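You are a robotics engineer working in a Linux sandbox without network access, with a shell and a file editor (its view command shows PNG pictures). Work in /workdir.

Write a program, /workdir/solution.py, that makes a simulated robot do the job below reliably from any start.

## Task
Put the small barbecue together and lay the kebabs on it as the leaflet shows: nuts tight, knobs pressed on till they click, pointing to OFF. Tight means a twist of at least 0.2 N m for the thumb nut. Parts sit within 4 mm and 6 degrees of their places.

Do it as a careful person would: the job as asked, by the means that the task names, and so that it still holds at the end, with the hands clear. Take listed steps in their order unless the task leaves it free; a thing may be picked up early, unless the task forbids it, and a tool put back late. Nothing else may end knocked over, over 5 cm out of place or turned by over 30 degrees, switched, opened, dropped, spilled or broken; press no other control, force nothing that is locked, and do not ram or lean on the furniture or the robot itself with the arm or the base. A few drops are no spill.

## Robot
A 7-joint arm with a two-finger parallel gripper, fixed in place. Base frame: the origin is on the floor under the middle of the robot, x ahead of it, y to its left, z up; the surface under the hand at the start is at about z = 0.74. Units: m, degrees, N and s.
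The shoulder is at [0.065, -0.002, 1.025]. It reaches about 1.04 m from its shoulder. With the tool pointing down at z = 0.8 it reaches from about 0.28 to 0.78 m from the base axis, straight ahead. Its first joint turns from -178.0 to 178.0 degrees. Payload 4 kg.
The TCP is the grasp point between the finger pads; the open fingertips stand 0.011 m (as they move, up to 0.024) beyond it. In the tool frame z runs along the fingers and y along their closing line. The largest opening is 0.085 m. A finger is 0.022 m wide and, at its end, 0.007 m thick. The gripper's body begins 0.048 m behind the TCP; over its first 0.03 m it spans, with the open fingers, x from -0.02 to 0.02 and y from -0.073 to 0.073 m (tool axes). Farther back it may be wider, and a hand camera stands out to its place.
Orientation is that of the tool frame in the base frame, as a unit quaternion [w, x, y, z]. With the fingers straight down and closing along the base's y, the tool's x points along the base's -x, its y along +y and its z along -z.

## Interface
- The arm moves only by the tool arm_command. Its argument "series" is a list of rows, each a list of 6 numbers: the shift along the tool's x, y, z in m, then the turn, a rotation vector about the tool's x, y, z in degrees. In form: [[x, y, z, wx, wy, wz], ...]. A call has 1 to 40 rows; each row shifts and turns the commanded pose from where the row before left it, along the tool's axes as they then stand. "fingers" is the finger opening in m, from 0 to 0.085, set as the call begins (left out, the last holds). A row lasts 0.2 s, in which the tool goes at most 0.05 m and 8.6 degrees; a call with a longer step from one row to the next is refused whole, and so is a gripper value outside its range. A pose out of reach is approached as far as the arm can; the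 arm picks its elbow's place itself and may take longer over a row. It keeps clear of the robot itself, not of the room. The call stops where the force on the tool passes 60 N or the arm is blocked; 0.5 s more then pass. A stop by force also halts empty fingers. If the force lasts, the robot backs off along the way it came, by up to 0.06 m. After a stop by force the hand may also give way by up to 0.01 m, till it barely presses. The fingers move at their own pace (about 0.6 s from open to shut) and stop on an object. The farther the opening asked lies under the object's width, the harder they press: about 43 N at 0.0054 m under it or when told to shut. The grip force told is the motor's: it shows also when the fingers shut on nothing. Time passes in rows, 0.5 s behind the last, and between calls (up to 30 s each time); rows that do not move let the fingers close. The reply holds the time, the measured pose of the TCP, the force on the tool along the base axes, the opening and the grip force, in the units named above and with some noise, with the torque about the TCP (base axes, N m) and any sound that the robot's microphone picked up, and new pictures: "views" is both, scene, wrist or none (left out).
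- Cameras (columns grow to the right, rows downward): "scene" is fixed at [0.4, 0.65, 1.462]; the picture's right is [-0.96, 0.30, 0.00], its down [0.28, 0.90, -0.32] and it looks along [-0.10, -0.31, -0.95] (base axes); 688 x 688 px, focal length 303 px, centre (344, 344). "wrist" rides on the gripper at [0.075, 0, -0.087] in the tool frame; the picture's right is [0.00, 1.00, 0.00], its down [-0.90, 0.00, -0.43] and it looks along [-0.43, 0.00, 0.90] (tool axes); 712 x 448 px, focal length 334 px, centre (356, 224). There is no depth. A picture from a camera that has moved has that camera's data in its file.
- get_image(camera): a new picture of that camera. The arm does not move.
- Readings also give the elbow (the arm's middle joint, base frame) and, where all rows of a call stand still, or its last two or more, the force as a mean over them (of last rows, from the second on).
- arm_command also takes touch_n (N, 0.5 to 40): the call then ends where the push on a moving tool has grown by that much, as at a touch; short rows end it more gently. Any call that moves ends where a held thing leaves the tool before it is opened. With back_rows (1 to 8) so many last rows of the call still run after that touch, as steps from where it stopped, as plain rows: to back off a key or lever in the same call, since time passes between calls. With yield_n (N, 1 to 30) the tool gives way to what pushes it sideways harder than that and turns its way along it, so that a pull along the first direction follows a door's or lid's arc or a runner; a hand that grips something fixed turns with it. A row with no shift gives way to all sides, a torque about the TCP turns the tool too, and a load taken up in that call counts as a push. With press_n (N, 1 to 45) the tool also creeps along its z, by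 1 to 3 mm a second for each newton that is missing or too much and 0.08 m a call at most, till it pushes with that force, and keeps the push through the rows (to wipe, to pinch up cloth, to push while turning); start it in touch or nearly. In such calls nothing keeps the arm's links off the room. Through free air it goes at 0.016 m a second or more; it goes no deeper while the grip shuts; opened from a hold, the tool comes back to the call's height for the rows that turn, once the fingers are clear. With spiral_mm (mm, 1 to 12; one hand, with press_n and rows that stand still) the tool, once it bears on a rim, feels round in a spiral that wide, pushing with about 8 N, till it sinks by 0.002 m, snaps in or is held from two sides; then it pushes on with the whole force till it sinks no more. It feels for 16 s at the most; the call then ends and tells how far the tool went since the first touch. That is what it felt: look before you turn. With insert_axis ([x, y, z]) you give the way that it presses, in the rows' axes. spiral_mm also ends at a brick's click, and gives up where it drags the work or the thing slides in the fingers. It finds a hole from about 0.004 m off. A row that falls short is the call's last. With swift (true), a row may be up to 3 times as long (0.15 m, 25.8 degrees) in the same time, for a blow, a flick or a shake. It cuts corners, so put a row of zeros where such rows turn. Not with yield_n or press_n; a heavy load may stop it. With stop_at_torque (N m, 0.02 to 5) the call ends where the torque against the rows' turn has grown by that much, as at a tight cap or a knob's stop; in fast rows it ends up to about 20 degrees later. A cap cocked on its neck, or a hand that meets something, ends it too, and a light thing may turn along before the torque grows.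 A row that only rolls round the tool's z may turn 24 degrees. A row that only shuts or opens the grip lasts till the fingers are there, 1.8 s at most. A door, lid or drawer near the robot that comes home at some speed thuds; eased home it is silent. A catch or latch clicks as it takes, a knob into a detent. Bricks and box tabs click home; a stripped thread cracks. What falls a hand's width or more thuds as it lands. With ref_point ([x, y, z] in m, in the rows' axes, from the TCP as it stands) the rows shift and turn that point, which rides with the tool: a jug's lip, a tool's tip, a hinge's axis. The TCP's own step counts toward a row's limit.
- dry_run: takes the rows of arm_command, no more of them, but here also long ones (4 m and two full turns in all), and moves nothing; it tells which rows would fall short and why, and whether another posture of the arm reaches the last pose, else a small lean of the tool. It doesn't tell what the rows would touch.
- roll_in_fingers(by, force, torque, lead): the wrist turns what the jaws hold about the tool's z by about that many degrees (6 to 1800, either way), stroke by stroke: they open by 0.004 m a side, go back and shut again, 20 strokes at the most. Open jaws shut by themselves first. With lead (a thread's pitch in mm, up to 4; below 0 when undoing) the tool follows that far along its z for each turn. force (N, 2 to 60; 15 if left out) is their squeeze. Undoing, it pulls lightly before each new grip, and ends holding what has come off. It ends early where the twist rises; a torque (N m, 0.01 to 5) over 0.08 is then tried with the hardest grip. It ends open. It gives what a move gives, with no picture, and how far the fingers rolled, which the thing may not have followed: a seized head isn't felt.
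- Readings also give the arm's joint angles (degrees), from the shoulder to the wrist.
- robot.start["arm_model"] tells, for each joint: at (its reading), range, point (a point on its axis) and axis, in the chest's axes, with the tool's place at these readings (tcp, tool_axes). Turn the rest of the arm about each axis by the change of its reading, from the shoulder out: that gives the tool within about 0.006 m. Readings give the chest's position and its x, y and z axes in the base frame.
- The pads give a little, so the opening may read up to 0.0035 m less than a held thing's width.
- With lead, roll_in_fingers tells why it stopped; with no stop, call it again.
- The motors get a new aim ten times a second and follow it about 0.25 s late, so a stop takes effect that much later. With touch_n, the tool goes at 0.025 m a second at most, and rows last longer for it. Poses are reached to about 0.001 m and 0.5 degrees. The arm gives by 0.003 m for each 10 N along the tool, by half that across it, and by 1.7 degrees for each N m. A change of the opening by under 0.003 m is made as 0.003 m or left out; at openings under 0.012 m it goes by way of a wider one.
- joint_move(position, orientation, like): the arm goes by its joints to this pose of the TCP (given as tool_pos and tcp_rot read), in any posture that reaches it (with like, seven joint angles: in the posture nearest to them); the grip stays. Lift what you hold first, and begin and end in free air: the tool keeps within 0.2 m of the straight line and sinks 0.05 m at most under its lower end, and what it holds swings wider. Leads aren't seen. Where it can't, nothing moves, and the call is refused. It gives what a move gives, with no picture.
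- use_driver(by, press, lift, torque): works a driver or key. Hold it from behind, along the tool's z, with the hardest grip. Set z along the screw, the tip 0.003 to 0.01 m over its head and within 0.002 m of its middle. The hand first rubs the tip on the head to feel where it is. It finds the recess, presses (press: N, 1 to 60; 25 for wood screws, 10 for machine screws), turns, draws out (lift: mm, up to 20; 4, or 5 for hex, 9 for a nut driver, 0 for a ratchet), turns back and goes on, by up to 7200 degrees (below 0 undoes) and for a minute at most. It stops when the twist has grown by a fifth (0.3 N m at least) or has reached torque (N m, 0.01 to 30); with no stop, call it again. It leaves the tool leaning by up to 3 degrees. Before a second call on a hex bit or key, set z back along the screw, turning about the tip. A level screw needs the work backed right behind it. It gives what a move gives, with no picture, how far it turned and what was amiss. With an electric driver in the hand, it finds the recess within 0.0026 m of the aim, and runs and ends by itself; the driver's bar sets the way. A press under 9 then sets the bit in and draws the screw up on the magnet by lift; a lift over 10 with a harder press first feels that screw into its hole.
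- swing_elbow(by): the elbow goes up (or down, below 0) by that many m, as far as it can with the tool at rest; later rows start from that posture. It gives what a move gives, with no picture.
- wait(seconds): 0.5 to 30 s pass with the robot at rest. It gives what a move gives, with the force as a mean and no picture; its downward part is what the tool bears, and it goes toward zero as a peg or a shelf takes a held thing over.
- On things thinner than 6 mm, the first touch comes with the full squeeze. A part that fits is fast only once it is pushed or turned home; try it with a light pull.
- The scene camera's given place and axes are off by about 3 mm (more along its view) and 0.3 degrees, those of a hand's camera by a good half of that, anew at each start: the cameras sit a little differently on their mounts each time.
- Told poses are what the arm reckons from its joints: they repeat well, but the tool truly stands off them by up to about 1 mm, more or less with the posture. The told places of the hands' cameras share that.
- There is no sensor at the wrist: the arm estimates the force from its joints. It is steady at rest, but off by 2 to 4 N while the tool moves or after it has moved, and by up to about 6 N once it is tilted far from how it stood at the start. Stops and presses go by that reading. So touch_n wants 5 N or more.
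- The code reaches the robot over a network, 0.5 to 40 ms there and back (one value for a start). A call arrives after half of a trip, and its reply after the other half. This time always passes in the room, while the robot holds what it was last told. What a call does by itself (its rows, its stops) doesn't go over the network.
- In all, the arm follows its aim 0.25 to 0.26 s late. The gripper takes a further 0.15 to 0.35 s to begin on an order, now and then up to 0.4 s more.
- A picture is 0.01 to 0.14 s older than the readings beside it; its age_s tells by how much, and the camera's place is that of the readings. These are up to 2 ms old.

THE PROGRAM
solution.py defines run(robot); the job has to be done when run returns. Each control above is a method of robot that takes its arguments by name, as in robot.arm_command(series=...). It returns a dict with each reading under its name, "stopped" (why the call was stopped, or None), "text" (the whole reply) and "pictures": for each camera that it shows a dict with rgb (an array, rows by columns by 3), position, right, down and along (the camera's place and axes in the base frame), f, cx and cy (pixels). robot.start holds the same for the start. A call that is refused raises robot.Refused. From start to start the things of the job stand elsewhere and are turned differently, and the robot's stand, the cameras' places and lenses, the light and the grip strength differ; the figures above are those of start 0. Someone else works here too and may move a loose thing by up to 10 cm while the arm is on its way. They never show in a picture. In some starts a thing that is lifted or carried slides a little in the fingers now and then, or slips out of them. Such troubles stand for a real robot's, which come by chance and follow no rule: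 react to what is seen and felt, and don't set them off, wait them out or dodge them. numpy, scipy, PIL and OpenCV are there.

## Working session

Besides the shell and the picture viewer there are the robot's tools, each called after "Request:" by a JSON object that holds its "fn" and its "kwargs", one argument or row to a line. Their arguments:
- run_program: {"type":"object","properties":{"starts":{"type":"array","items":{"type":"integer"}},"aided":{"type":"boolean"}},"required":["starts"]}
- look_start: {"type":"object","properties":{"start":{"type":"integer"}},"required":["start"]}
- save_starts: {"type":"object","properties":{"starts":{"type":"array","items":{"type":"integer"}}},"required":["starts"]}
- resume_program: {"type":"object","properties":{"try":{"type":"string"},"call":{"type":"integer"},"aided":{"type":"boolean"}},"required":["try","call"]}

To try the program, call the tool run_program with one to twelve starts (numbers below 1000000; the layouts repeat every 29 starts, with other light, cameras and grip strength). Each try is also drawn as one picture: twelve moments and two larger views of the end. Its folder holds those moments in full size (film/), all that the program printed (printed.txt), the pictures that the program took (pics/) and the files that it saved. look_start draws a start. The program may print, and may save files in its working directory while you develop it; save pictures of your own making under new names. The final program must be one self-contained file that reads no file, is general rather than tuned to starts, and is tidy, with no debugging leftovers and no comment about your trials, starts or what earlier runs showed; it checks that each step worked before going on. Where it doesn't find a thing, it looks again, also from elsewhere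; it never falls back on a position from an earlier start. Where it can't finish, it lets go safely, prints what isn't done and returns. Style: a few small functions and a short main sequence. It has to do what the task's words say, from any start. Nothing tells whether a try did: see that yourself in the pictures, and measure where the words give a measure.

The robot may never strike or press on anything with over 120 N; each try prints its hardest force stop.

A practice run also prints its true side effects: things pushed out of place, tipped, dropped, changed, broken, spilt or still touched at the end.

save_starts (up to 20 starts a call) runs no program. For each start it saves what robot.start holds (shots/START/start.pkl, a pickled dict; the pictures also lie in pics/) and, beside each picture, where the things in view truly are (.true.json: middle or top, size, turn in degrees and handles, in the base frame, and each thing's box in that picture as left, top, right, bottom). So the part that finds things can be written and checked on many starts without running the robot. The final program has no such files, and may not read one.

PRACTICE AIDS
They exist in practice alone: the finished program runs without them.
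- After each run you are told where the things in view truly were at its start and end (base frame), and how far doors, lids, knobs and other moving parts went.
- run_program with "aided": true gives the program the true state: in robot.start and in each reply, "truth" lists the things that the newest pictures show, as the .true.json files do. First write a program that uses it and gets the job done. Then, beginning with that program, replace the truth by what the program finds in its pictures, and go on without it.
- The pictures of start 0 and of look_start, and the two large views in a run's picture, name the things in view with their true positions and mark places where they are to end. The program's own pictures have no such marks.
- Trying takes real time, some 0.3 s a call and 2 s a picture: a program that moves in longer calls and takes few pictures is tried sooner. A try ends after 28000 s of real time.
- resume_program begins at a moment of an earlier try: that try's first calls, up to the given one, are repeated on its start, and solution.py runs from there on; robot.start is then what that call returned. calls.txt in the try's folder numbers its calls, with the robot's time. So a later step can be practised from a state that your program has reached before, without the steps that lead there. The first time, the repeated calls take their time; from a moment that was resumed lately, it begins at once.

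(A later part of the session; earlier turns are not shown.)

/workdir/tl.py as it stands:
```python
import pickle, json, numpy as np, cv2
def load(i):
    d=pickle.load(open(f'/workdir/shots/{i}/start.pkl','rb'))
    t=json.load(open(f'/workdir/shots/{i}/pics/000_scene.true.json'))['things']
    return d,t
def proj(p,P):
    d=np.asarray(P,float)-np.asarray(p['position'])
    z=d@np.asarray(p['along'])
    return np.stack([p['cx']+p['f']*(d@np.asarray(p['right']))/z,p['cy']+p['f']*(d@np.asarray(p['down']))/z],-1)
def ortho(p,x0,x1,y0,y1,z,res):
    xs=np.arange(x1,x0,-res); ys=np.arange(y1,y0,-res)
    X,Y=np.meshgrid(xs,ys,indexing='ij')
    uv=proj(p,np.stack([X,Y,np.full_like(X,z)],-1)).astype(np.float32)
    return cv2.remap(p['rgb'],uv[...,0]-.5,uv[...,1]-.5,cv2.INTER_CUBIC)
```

View /workdir/v/lay0.png

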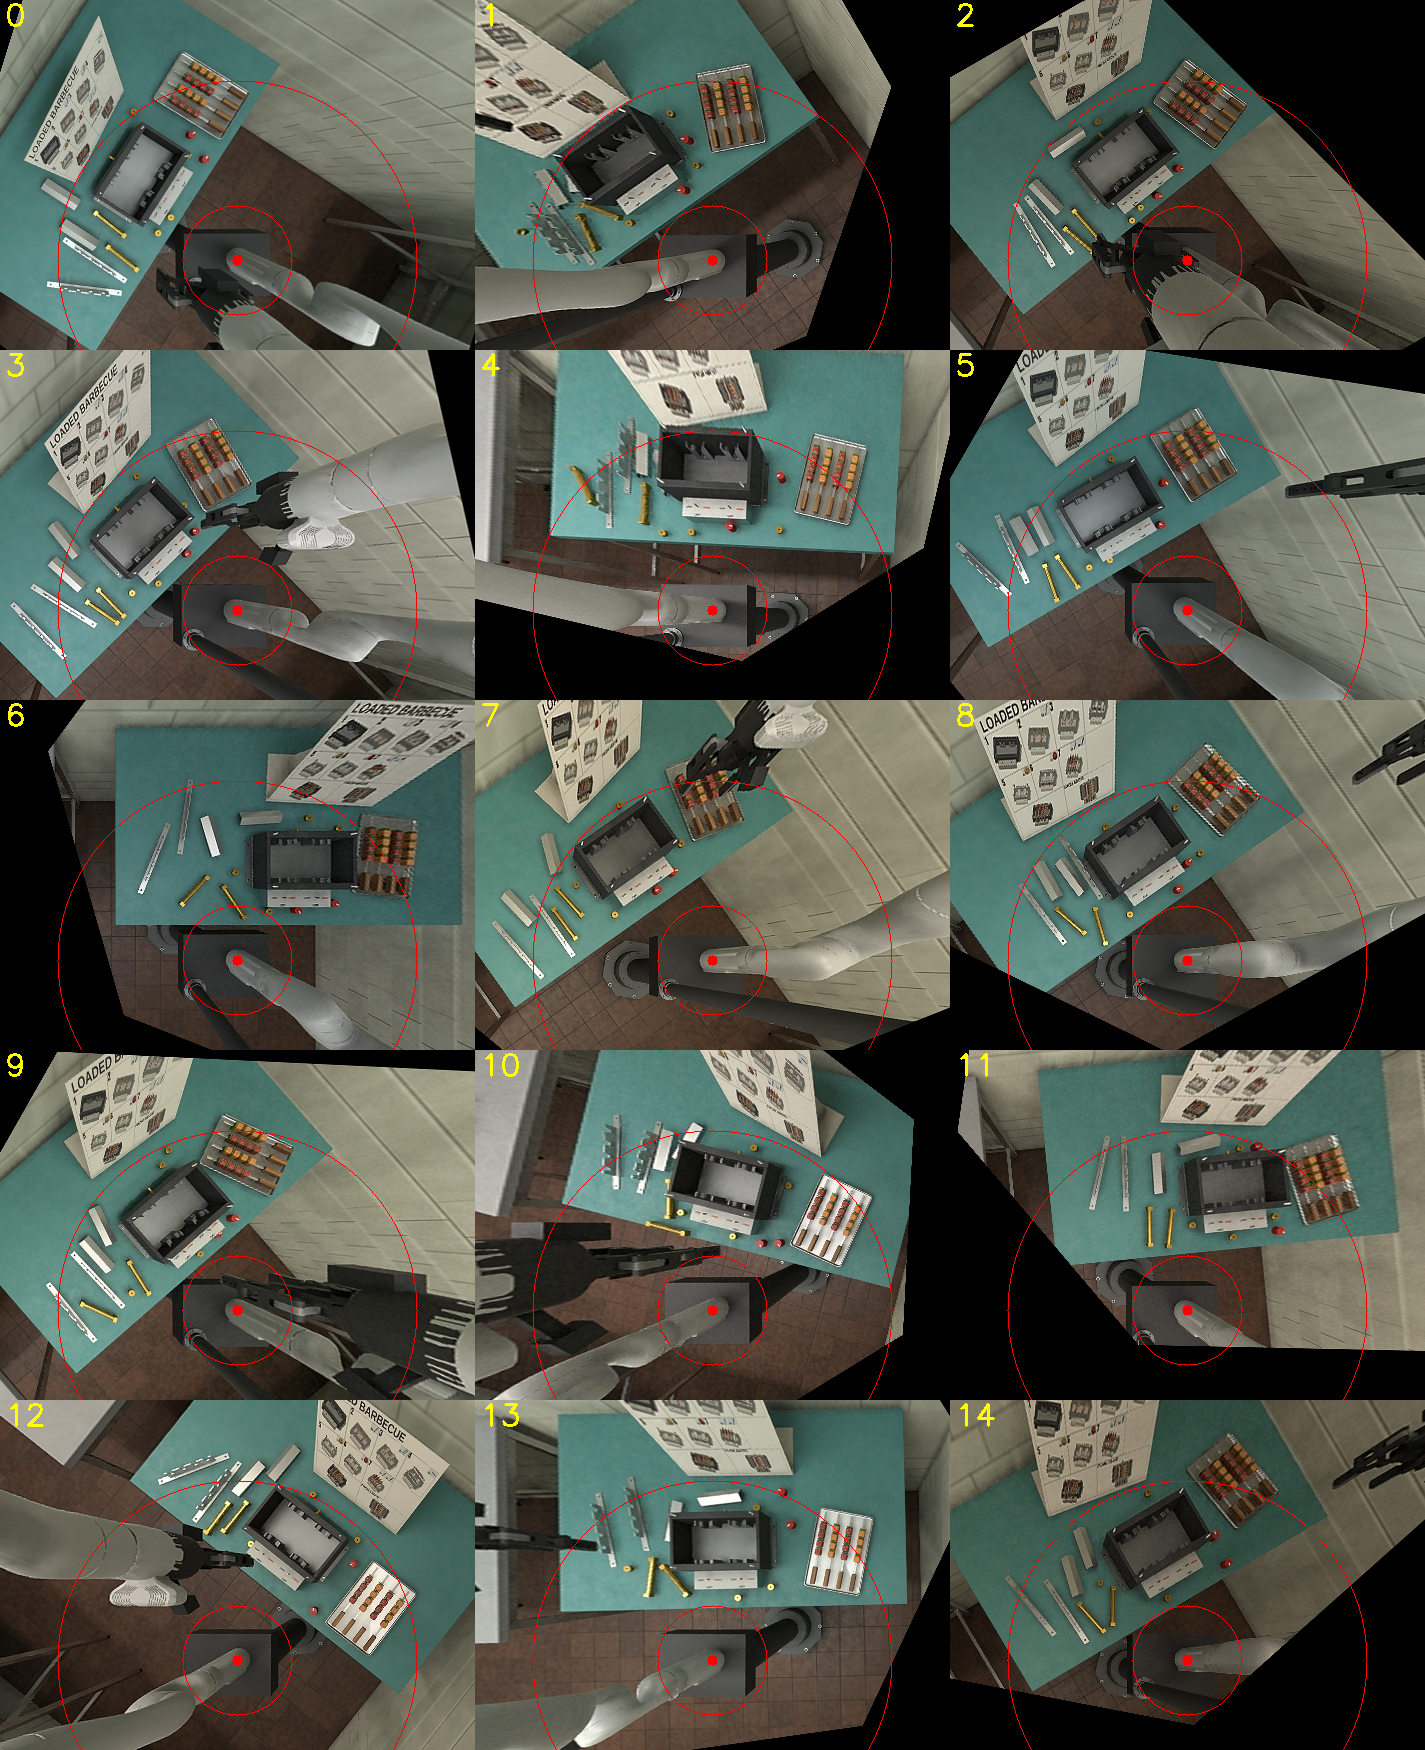

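```bash
cd /workdir; cat > xlib.py <<'E'
import numpy as np, pickle
from scipy.spatial.transform import Rotation as Rot
CAM=np.array([0.075,0,-0.087])
CAMR=np.array([[0,-0.902,-0.4316],[1,0,0],[0,-0.4316,0.902]])  # columns right, down, along in tool
class Arm:
    def __init__(s,robot):
        s.r=robot; s.last=robot.start; s.shots=[]
    @property
    def p(s): return np.array(s.last['tool_pos'],float)
    @property
    def R(s):
        q=s.last['tcp_rot']; return Rot.from_quat([q[1],q[2],q[3],q[0]]).as_matrix()
    def rows(s,p,R,step=0.045,turn=8.0):
        p0,R0=s.p,s.R
        rv=Rot.from_matrix(R0.T@R).as_rotvec()
        n=int(max(1,np.ceil(np.linalg.norm(p-p0)/step),np.ceil(np.degrees(np.linalg.norm(rv))/turn)))
        out=[]
        for i in range(n):
            Ri=R0@Rot.from_rotvec(rv*i/n).as_matrix()
            out.append([*map(float,Ri.T@(p-p0)/n),*map(float,np.degrees(rv)/n)])
        return out
    def go(s,p,R=None,step=0.045,turn=8.0,**kw):
        R=s.R if R is None else R
        rows=s.rows(np.array(p,float),R,step,turn)
        while rows:
            s.last=s.r.arm_command(series=rows[:40],**kw); rows=rows[40:]
            if s.last['stopped']: print('STOP',s.last['stopped']); break
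        return s.last
    def shot(s,cam='wrist'):
        r=s.r.get_image(camera=cam); p=r['pictures'][cam]
        p=dict(p); p['tool_pos']=s.p; p['tool_R']=s.R; p['truth']=r.get('truth')
        s.shots.append(p); return p
    def save(s): pickle.dump(s.shots,open('shots.pkl','wb'))
    def look(s,target,az,el,dist):
        """camera looks at target, along azimuth az, el degrees below level"""
        a,e=np.radians([az,el])
        along=np.array([np.cos(a)*np.cos(e),np.sin(a)*np.cos(e),-np.sin(e)])
        right=np.array([np.sin(a),-np.cos(a),0]); down=np.cross(along,right)
        Rc=np.stack([right,down,along],1)
        return Rc,np.array(target)-dist*along
def down(az,lean=0):
    """tool down, camera on the side opposite to az; lean tips the fingers towards az"""
    return (Rot.from_euler('z',az,degrees=True)*Rot.from_euler('y',180-lean,degrees=True)).as_matrix()
def aim(target,az,lean,dist):
    R=down(az,lean); cam=np.array(target)-dist*(R@CAMR[:,2])
    return cam-R@CAM,R
E
python3 -c "
from tl import *
d,t=load(0); p=d['pictures']['scene']
def ray(u,v,z):
    r=np.array(p['along'])+np.array(p['right'])*(u-p['cx'])/p['f']+np.array(p['down'])*(v-p['cy'])/p['f']
    return np.array(p['position'])+r*(z-p['position'][2])/r[2]
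for uv in [(178,408),(356,440)]: print(ray(*uv,0.74))
for uv in [(262,285),(391,313),(378,404),(229,362)]: print(ray(*uv,0.83))
"
cat > solution.py <<'E'
import sys; sys.path.insert(0,'/workdir')
from xlib import *
def run(robot):
    a=Arm(robot)
    print(a.R)
    c=np.array([0.41,0.39,0.80]); az=56
    f=np.array([np.cos(np.radians(az)),np.sin(np.radians(az)),0]); l=np.array([-f[1],f[0],0])
    r=a.go(*aim(c,az,0,0.33)); print(r['text']); a.shot()
    L=np.array([0.60,0.67,0.92])
    a.go(*aim(L+0.03*f,az,35,0.42)); a.shot()
    a.go(*aim(L+0.03*f,az,35,0.30)); a.shot()
    a.save()
E
```

```text
[0.7472269  0.45215761 0.74      ]
[0.36969778 0.64440774 0.74      ]
[0.47781607 0.24732773 0.83      ]
[0.211729   0.40564827 0.83      ]
[0.3081697 0.5911146 0.83     ]
[0.5860933  0.41080601 0.83      ]
```

Request:
{"fn": "run_program", "kwargs": {
  "starts": [0],
  "aided": true
}}

```text
start 0: the program ran to its end; ended at 5 s after 6 calls; force stops 0; side effects: none; picture: runs/003_start0/film.png
truly, at the start (base frame, m): burner tube middle [0.206, 0.519, 0.75], turned 141.0 degrees; flame cover middle [0.164, 0.64, 0.754], turned -33.0 degrees; burner tube middle [0.072, 0.47, 0.75], turned -38.0 degrees; flame cover middle [0.327, 0.713, 0.754], turned -33.0 degrees; skewer rail middle [-0.057, 0.62, 0.755], turned -97.0 degrees; skewer rail middle [0.058, 0.577, 0.755], turned 56.0 degrees; lamb kebab middle [0.741, 0.135, 0.756], turned -32.0 degrees; lamb kebab middle [0.653, 0.19, 0.756], turned -32.0 degrees; chicken kebab middle [0.785, 0.107, 0.756], turned -32.0 degrees; chicken kebab middle [0.697, 0.162, 0.756], turned -32.0 degrees; gas knob middle [0.464, 0.139, 0.75], turned 65.0 degrees; gas knob middle [0.562, 0.192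, 0.75], turned 38.0 degrees; thumb nut middle [0.17, 0.327, 0.748], turned 79.0 degrees; thumb nut middle [0.233, 0.275, 0.748], turned -122.0 degrees; thumb nut middle [0.654, 0.421, 0.748], turned -16.0 degrees
truly, at the end (base frame, m): burner tube middle [0.206, 0.519, 0.75], turned 141.0 degrees; flame cover middle [0.164, 0.64, 0.754], turned -33.0 degrees; burner tube middle [0.072, 0.47, 0.75], turned -38.0 degrees; flame cover middle [0.327, 0.713, 0.754], turned -33.0 degrees; skewer rail middle [-0.057, 0.62, 0.755], turned -97.0 degrees; skewer rail middle [0.058, 0.577, 0.755], turned 56.0 degrees; lamb kebab middle [0.741, 0.135, 0.756], turned -32.0 degrees; lamb kebab middle [0.653, 0.19, 0.756], turned -32.0 degrees; chicken kebab middle [0.785, 0.107, 0.756], turned -32.0 degrees; chicken kebab middle [0.697, 0.162, 0.756], turned -32.0 degrees; gas knob middle [0.464, 0.139, 0.75], turned 65.0 degrees; thumb nut middle [0.17, 0.327, 0.748], turned 79.0 degrees; thumb nut middle [0.233, 0.275, 0.748], turned -122.0 degrees; leaflet middle [0.602, 0.64, 0.873], turned -28.0 degrees
[[-1.  0.  0.]
 [ 0.  1.  0.]
 [ 0.  0. -1.]]
time: 2.2
tool_pos: [0.3721, 0.3337, 1.0114]
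tcp_rot: [-0.001, -0.47, 0.883, 0.0]
force: [-0.6, -0.3, 0.0]
ft_torque: [0.11, 0.0, 0.06]
finger_gap: 0.0852
grip_force: 0.1
joint angles: [23.3, 26.2, -36.1, 84.5, 15.7, 74.4, 175.3]
elbow: [0.2302, 0.066, 1.4037]
joints allow a turn about the tool's z of: [360.0, -40.0]
chest position: [0.0001, 0.0, 1.025]
chest axes: [[1.0, 0.0, 0.0], [0.0, 1.0, 0.0], [0.0, 0.0, 1.0]]
```

```bash
cd /workdir; ls -R runs/003_start0; cat runs/003_start0/calls.txt; cat runs/003_start0/pics/*wrist.json; python3 -c "
import cv2,glob,numpy as np
f=sorted(glob.glob('runs/003_start0/pics/*wrist.png'))
print(f)
cv2.imwrite('v/a.png',np.vstack([cv2.resize(cv2.imread(x),None,fx=2,fy=2,interpolation=cv2.INTER_CUBIC) for x in (f[-3],f[-1])]))"
```

```text
runs/003_start0:
calls.txt
film
film.png
pics
printed.txt
shots.pkl
solution.py

runs/003_start0/film:
00_0s.png
01_0s.png
02_0s.png
03_5s.png
04_5s.png
05_5s.png
06_5s.png
07_5s.png
08_5s.png
09_5s.png
10_5s.png
11_5s.png

runs/003_start0/pics:
000_scene.json
000_scene.png
000_wrist.json
000_wrist.png
002_wrist.json
002_wrist.png
004_wrist.json
004_wrist.png
007_wrist.json
007_wrist.png
1 2.2 s arm_command
2 2.2 s get_image
3 3.7 s arm_command
4 3.7 s get_image
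5 5.2 s arm_command
6 5.2 s get_image
{"position": [0.1105, 0.4209, 1.1612], "right": [-0.001, 1.0, 0.0011], "down": [0.902, 0.0004, 0.4316], "along": [0.4316, 0.0014, -0.902], "f": 333.9, "cx": 356.0, "cy": 224.0, "age_s": 0.023}{"position": [0.3298, 0.2715, 1.0996], "right": [-0.8301, 0.5575, -0.0001], "down": [0.5032, 0.7494, 0.4303], "along": [0.24, 0.3572, -0.9027], "f": 333.9, "cx": 356.0, "cy": 224.0, "age_s": 0.047}{"position": [0.4113, 0.3905, 1.1269], "right": [-0.8297, 0.5581, -0.0015], "down": [0.2751, 0.4113, 0.869], "along": [0.4856, 0.7207, -0.4948], "f": 333.9, "cx": 356.0, "cy": 224.0, "age_s": 0.031}{"position": [0.4705, 0.4782, 1.0683], "right": [-0.83, 0.5578, 0.0005], "down": [0.2715, 0.4033, 0.8739], "along": [0.4872, 0.7255, -0.4862], "f": 333.9, "cx": 356.0, "cy": 224.0, "age_s": 0.031}['runs/003_start0/pics/000_wrist.png', 'runs/003_start0/pics/002_wrist.png', 'runs/003_start0/pics/004_wrist.png', 'runs/003_start0/pics/007_wrist.png']
```

View /workdir/v/a.png

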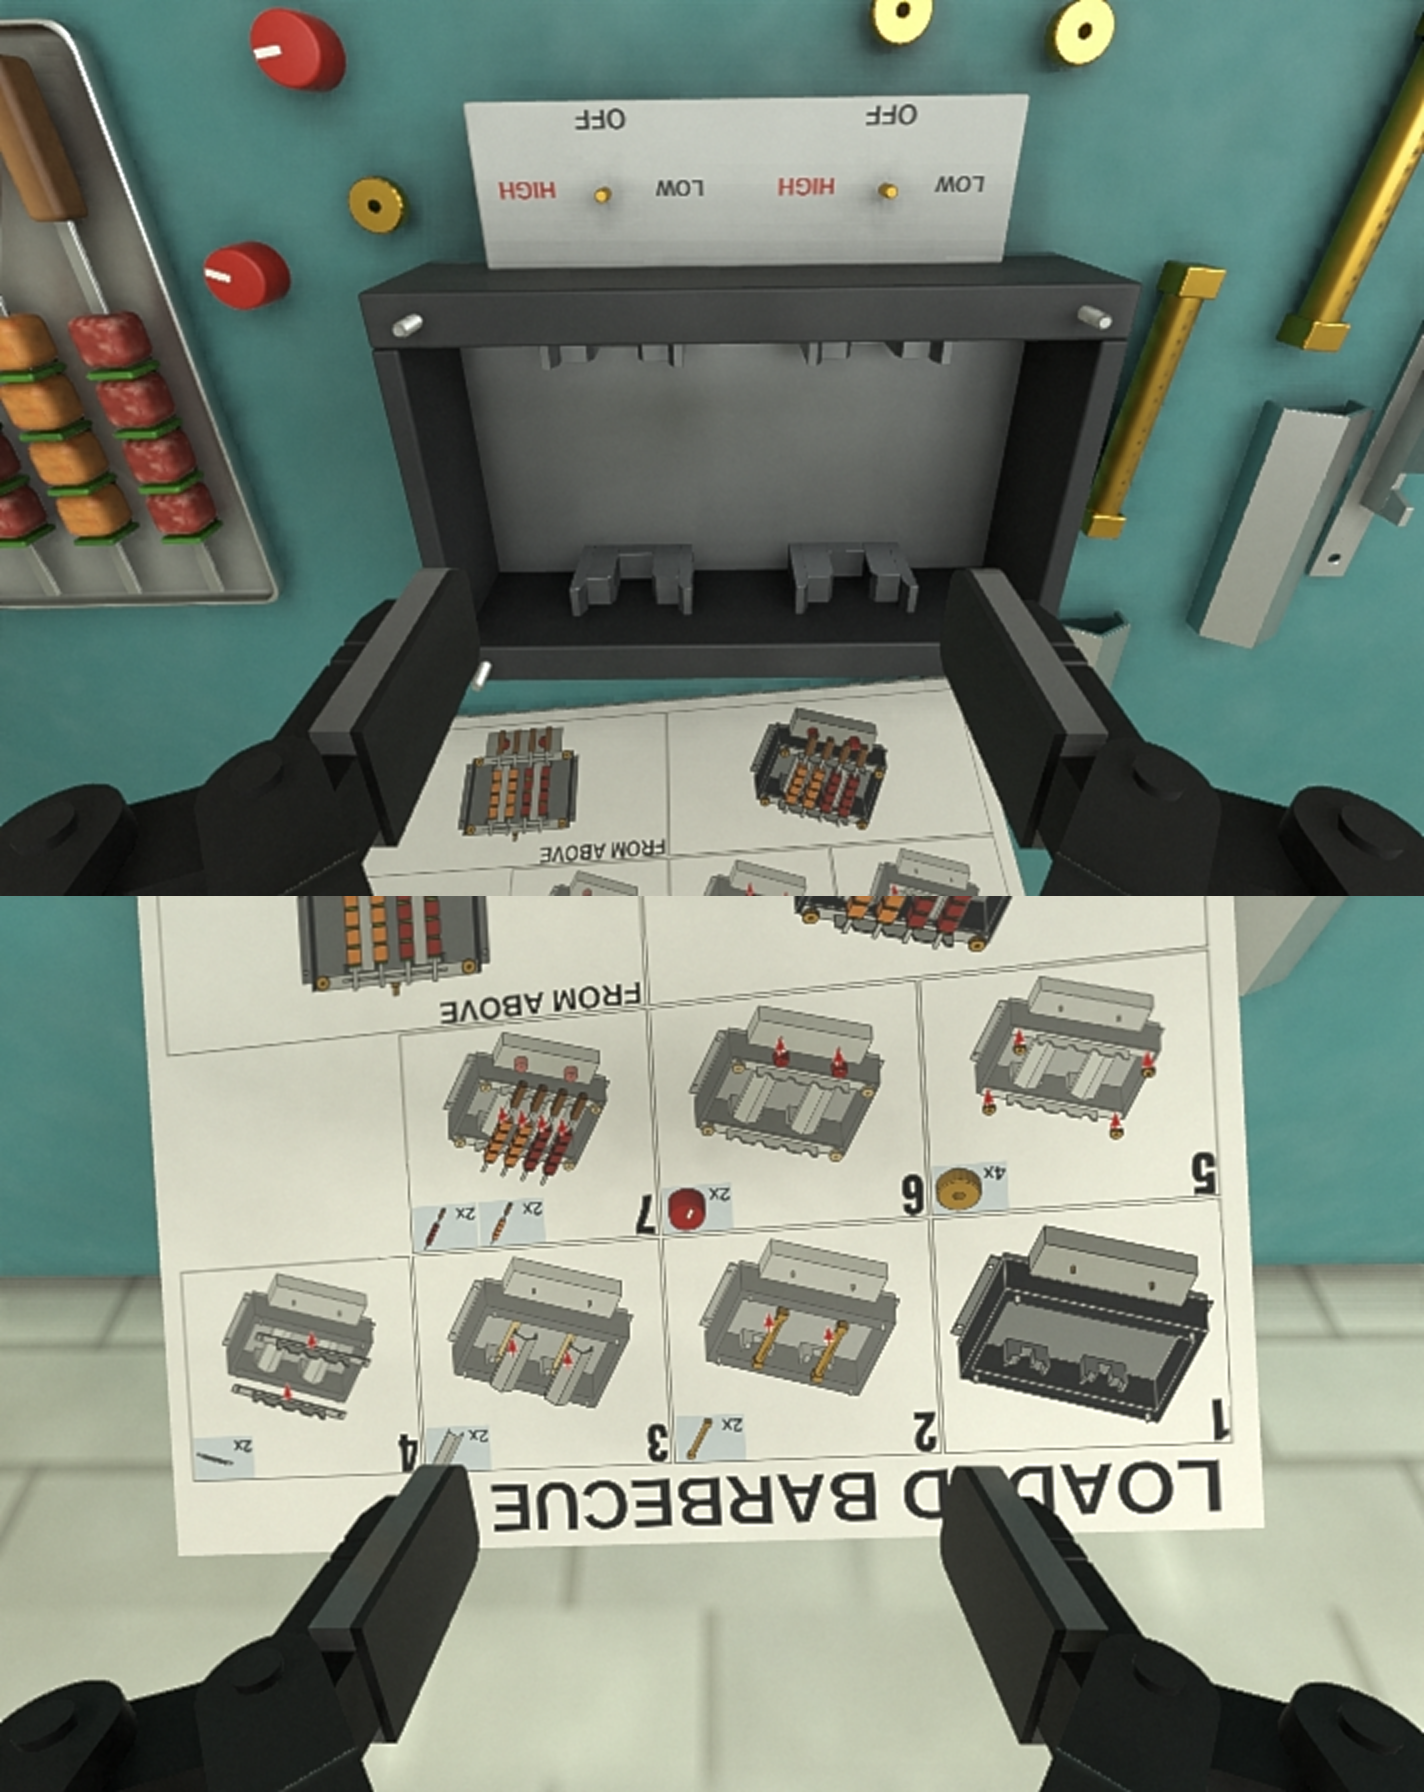

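```bash
cd /workdir; cat > solution.py <<'E'
import sys; sys.path.insert(0,'/workdir')
from xlib import *
def run(robot):
    a=Arm(robot)
    c=np.array([0.40,0.41,0.80]); az=57
    f=np.array([np.cos(np.radians(az)),np.sin(np.radians(az)),0]); l=np.array([-f[1],f[0],0]); up=np.array([0,0,1.])
    def v(t,azz,lean,d):
        p,R=aim(t,azz,lean,d)
        r=a.go(p,R); a.shot(); print(len(a.shots)-1,np.round(a.p-p,4),r['joint angles'])
    v(c,az-90,0,0.33)
    v(c,az-180,0,0.33)
    v(c,az-180,-25,0.30)
    v(c+0.07*l,az-180,-25,0.22)
    v(c-0.07*l,az-180,-25,0.22)
    v(c-0.07*f+0.055*l-0.02*up,az-180,0,0.19)
    v(c-0.14*f+0.055*l-0.02*up,az-180,-25,0.17)
    v(c-0.14*f+0.055*l-0.02*up,az-90,0,0.17)
    v(c+0.135*l+0.02*up,az-90,15,0.24)
    v(c-0.135*l+0.02*up,az-90,15,0.24)
    a.go(a.p+0.08*up)
    v(np.array([0.464, 0.139, 0.75]),az-90,0,0.16)
    a.go(a.p+0.08*up)
    v(np.array([0.68, 0.16, 0.75]),az-150,0,0.25)
    a.go(a.p+0.08*up)
    v(np.array([0.17, 0.327, 0.748]),az-90,35,0.24)
    v(np.array([0.10, 0.5, 0.748]),az-90,15,0.24)
    v(np.array([0.10, 0.55, 0.748]),az-180,-25,0.24)
    v(np.array([0.0, 0.6, 0.748]),az-180,-25,0.24)
    v(np.array([0.164, 0.64, 0.754]),az-180,10,0.2)
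    a.save()
E
python3 -c "
from tl import *
ims=[]
for i in range(29):
    d,t=load(i); p=d['pictures']['scene']
    k=[x for x in t if 'kebab' in x['name']]
    print(i,[ (x['name'][0],x['yaw']) for x in k][:1], [x['name'][0] for x in sorted(k,key=lambda x:x['centre'][0]*np.cos(np.radians(x['yaw']))+x['centre'][1]*np.sin(np.radians(x['yaw'])))], [x for x in t if 'leaf' in x['name']])
"
```

```text
0 [('l', -32.0)] ['l', 'c', 'l', 'c'] []
1 [('l', -79.0)] ['l', 'c', 'l', 'c'] []
2 [('l', -37.0)] ['l', 'c', 'l', 'c'] []
3 [('l', -60.0)] ['l', 'c', 'l', 'c'] []
4 [('l', -103.0)] ['l', 'c', 'l', 'c'] []
5 [('l', -58.0)] ['l', 'c', 'l', 'c'] []
6 [('l', -97.0)] ['l', 'c', 'l', 'c'] []
7 [('l', -69.0)] ['l', 'c', 'l', 'c'] []
8 [('l', -45.0)] ['l', 'c', 'l', 'c'] []
9 [('l', -25.0)] ['l', 'c', 'l', 'c'] []
10 [('l', -115.0)] ['l', 'c', 'l', 'c'] []
11 [('l', -72.0)] ['l', 'c', 'l', 'c'] []
12 [('l', -127.0)] ['l', 'c', 'l', 'c'] []
13 [('l', -101.0)] ['l', 'c', 'l', 'c'] []
14 [('l', -50.0)] ['l', 'c', 'l', 'c'] []
15 [('l', -43.0)] ['l', 'c', 'l', 'c'] []
16 [('l', -99.0)] ['l', 'c', 'l', 'c'] []
17 [('l', -45.0)] ['l', 'c', 'l', 'c'] []
18 [('l', -62.0)] ['l', 'c', 'l', 'c'] []
19 [('l', -73.0)] ['l', 'c', 'l', 'c'] []
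20 [('l', -112.0)] ['l', 'c', 'l', 'c'] []
21 [('l', -57.0)] ['l', 'c', 'l', 'c'] []
22 [('l', -83.0)] ['l', 'c', 'l', 'c'] []
23 [('l', -71.0)] ['l', 'c', 'l', 'c'] []
24 [('l', -53.0)] ['l', 'c', 'l', 'c'] []
25 [('l', -60.0)] ['l', 'c', 'l', 'c'] []
26 [('l', -81.0)] ['l', 'c', 'l', 'c'] []
27 [('l', -71.0)] ['l', 'c', 'l', 'c'] []
28 [('l', -49.0)] ['l', 'c', 'l', 'c'] []
```

Request:
{"fn": "run_program", "kwargs": {
  "starts": [0],
  "aided": true
}}

```text
start 0: the program ran to its end; ended at 42 s after 37 calls; force stops 0; side effects: none; picture: runs/004_start0/film.png
truly, at the start (base frame, m): burner tube middle [0.206, 0.519, 0.75], turned 141.0 degrees; flame cover middle [0.164, 0.64, 0.754], turned -33.0 degrees; burner tube middle [0.072, 0.47, 0.75], turned -38.0 degrees; flame cover middle [0.327, 0.713, 0.754], turned -33.0 degrees; skewer rail middle [-0.057, 0.62, 0.755], turned -97.0 degrees; skewer rail middle [0.058, 0.577, 0.755], turned 56.0 degrees; lamb kebab middle [0.741, 0.135, 0.756], turned -32.0 degrees; lamb kebab middle [0.653, 0.19, 0.756], turned -32.0 degrees; chicken kebab middle [0.785, 0.107, 0.756], turned -32.0 degrees; chicken kebab middle [0.697, 0.162, 0.756], turned -32.0 degrees; gas knob middle [0.464, 0.139, 0.75], turned 65.0 degrees; gas knob middle [0.562, 0.192, 0.75], turned 38.0 degrees; thumb nut middle [0.17, 0.327, 0.748], turned 79.0 degrees; thumb nut middle [0.233, 0.275, 0.748], turned -122.0 degrees; thumb nut middle [0.654, 0.421, 0.748], turned -16.0 degrees
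truly, at the end (base frame, m): burner tube middle [0.206, 0.519, 0.75], turned 141.0 degrees; flame cover middle [0.164, 0.64, 0.754], turned -33.0 degrees; burner tube middle [0.072, 0.47, 0.75], turned -38.0 degrees; flame cover middle [0.327, 0.713, 0.754], turned -33.0 degrees; skewer rail middle [-0.057, 0.62, 0.755], turned -97.0 degrees; skewer rail middle [0.058, 0.577, 0.755], turned 56.0 degrees; lamb kebab middle [0.741, 0.135, 0.756], turned -32.0 degrees; lamb kebab middle [0.653, 0.19, 0.756], turned -32.0 degrees; chicken kebab middle [0.785, 0.107, 0.756], turned -32.0 degrees; chicken kebab middle [0.697, 0.162, 0.756], turned -32.0 degrees; gas knob middle [0.464, 0.139, 0.75], turned 65.0 degrees; gas knob middle [0.562, 0.192, 0.75], turned 38.0 degrees; thumb nut middle [0.17, 0.327, 0.748], turned 79.0 degrees; thumb nut middle [0.233, 0.275, 0.748], turned -122.0 degrees; thumb nut middle [0.654, 0.421, 0.748], turned -16.0 degrees; leaflet middle [0.602, 0.64, 0.873], turned -28.0 degrees
0 [-0.0004  0.0001  0.0004] [62.5, 31.5, 8.9, 70.2, -4.9, 78.6, 93.4]
1 [-0.0001 -0.0007  0.0002] [62.2, 43.8, 28.1, 50.6, -18.7, 89.3, 15.8]
2 [ 0.0008  0.0007 -0.0011] [70.6, 15.5, 29.9, 107.4, -23.7, 36.6, 30.0]
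3 [-0.0005 -0.001  -0.0002] [77.4, 22.0, 25.1, 115.9, -26.7, 20.9, 24.0]
4 [0.0008 0.0006 0.0004] [49.0, 23.8, 15.9, 111.1, -35.5, 26.6, 50.7]
5 [ 0.0006 -0.0001  0.0003] [74.2, 34.2, 27.8, 99.0, -19.7, 51.4, 18.6]
6 [-0.0001  0.0003  0.0005] [39.5, 20.9, -19.5, 143.6, -38.2, -10.6, 40.2]
7 [ 0.0007  0.0002 -0.0006] [47.3, 27.8, -11.1, 113.6, 7.9, 39.3, 83.5]
8 [-0.001  -0.0008  0.0005] [76.4, 40.8, -4.9, 69.1, 17.3, 76.9, 61.9]
9 [0.0001 0.0003 0.0002] [49.0, 35.9, -2.9, 78.4, 18.0, 65.4, 88.3]
10 [-0.0017 -0.001   0.0009] [12.9, 35.4, -7.4, 108.0, 7.0, 37.1, 122.2]
11 [-0.      0.0007 -0.0019] [19.5, 55.4, 6.6, 47.0, -5.5, 78.3, 72.3]
12 [ 0.0001 -0.0043 -0.0004] [103.4, 43.0, -1.3, 97.3, 25.5, 69.1, 27.0]
13 [-0.0006  0.0004 -0.0015] [93.4, 47.5, -8.4, 71.0, 17.8, 73.4, 40.7]
14 [-0.0015  0.0002  0.0002] [96.0, 29.5, -0.6, 108.5, 37.4, 26.7, -70.9]
15 [ 0.0005 -0.0005  0.0007] [102.6, 36.8, -7.1, 93.9, 38.1, 39.4, -78.5]
16 [-0.0001 -0.0005  0.0007] [76.8, 76.9, -22.8, 9.2, 18.6, 103.5, -24.1]
```

```bash
cd /workdir; cat >> tl.py <<'E'
def shots(run): return pickle.load(open(f'/workdir/runs/{run}/shots.pkl','rb'))
def sheet(ims,name,cols=2,scale=1,labels=None):
    out=[]
    for k,im in enumerate(ims):
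        im=cv2.resize(np.ascontiguousarray(im[...,::-1]),None,fx=scale,fy=scale,interpolation=cv2.INTER_CUBIC if scale>=1 else cv2.INTER_AREA)
        cv2.putText(im,str(labels[k] if labels is not None else k),(4,18),0,.6,(0,255,255),2); out.append(im)
    while len(out)%cols: out.append(out[0]*0)
    cv2.imwrite(f'/workdir/v/{name}.png',np.vstack([np.hstack(out[k:k+cols]) for k in range(0,len(out),cols)]))
E
python3 -c "
from tl import *
s=shots('004_start0')
sheet([p['rgb'] for p in s[:8]],'a')
sheet([p['rgb'] for p in s[8:]],'b',labels=range(8,20))
"
```

```text
(no output)
```

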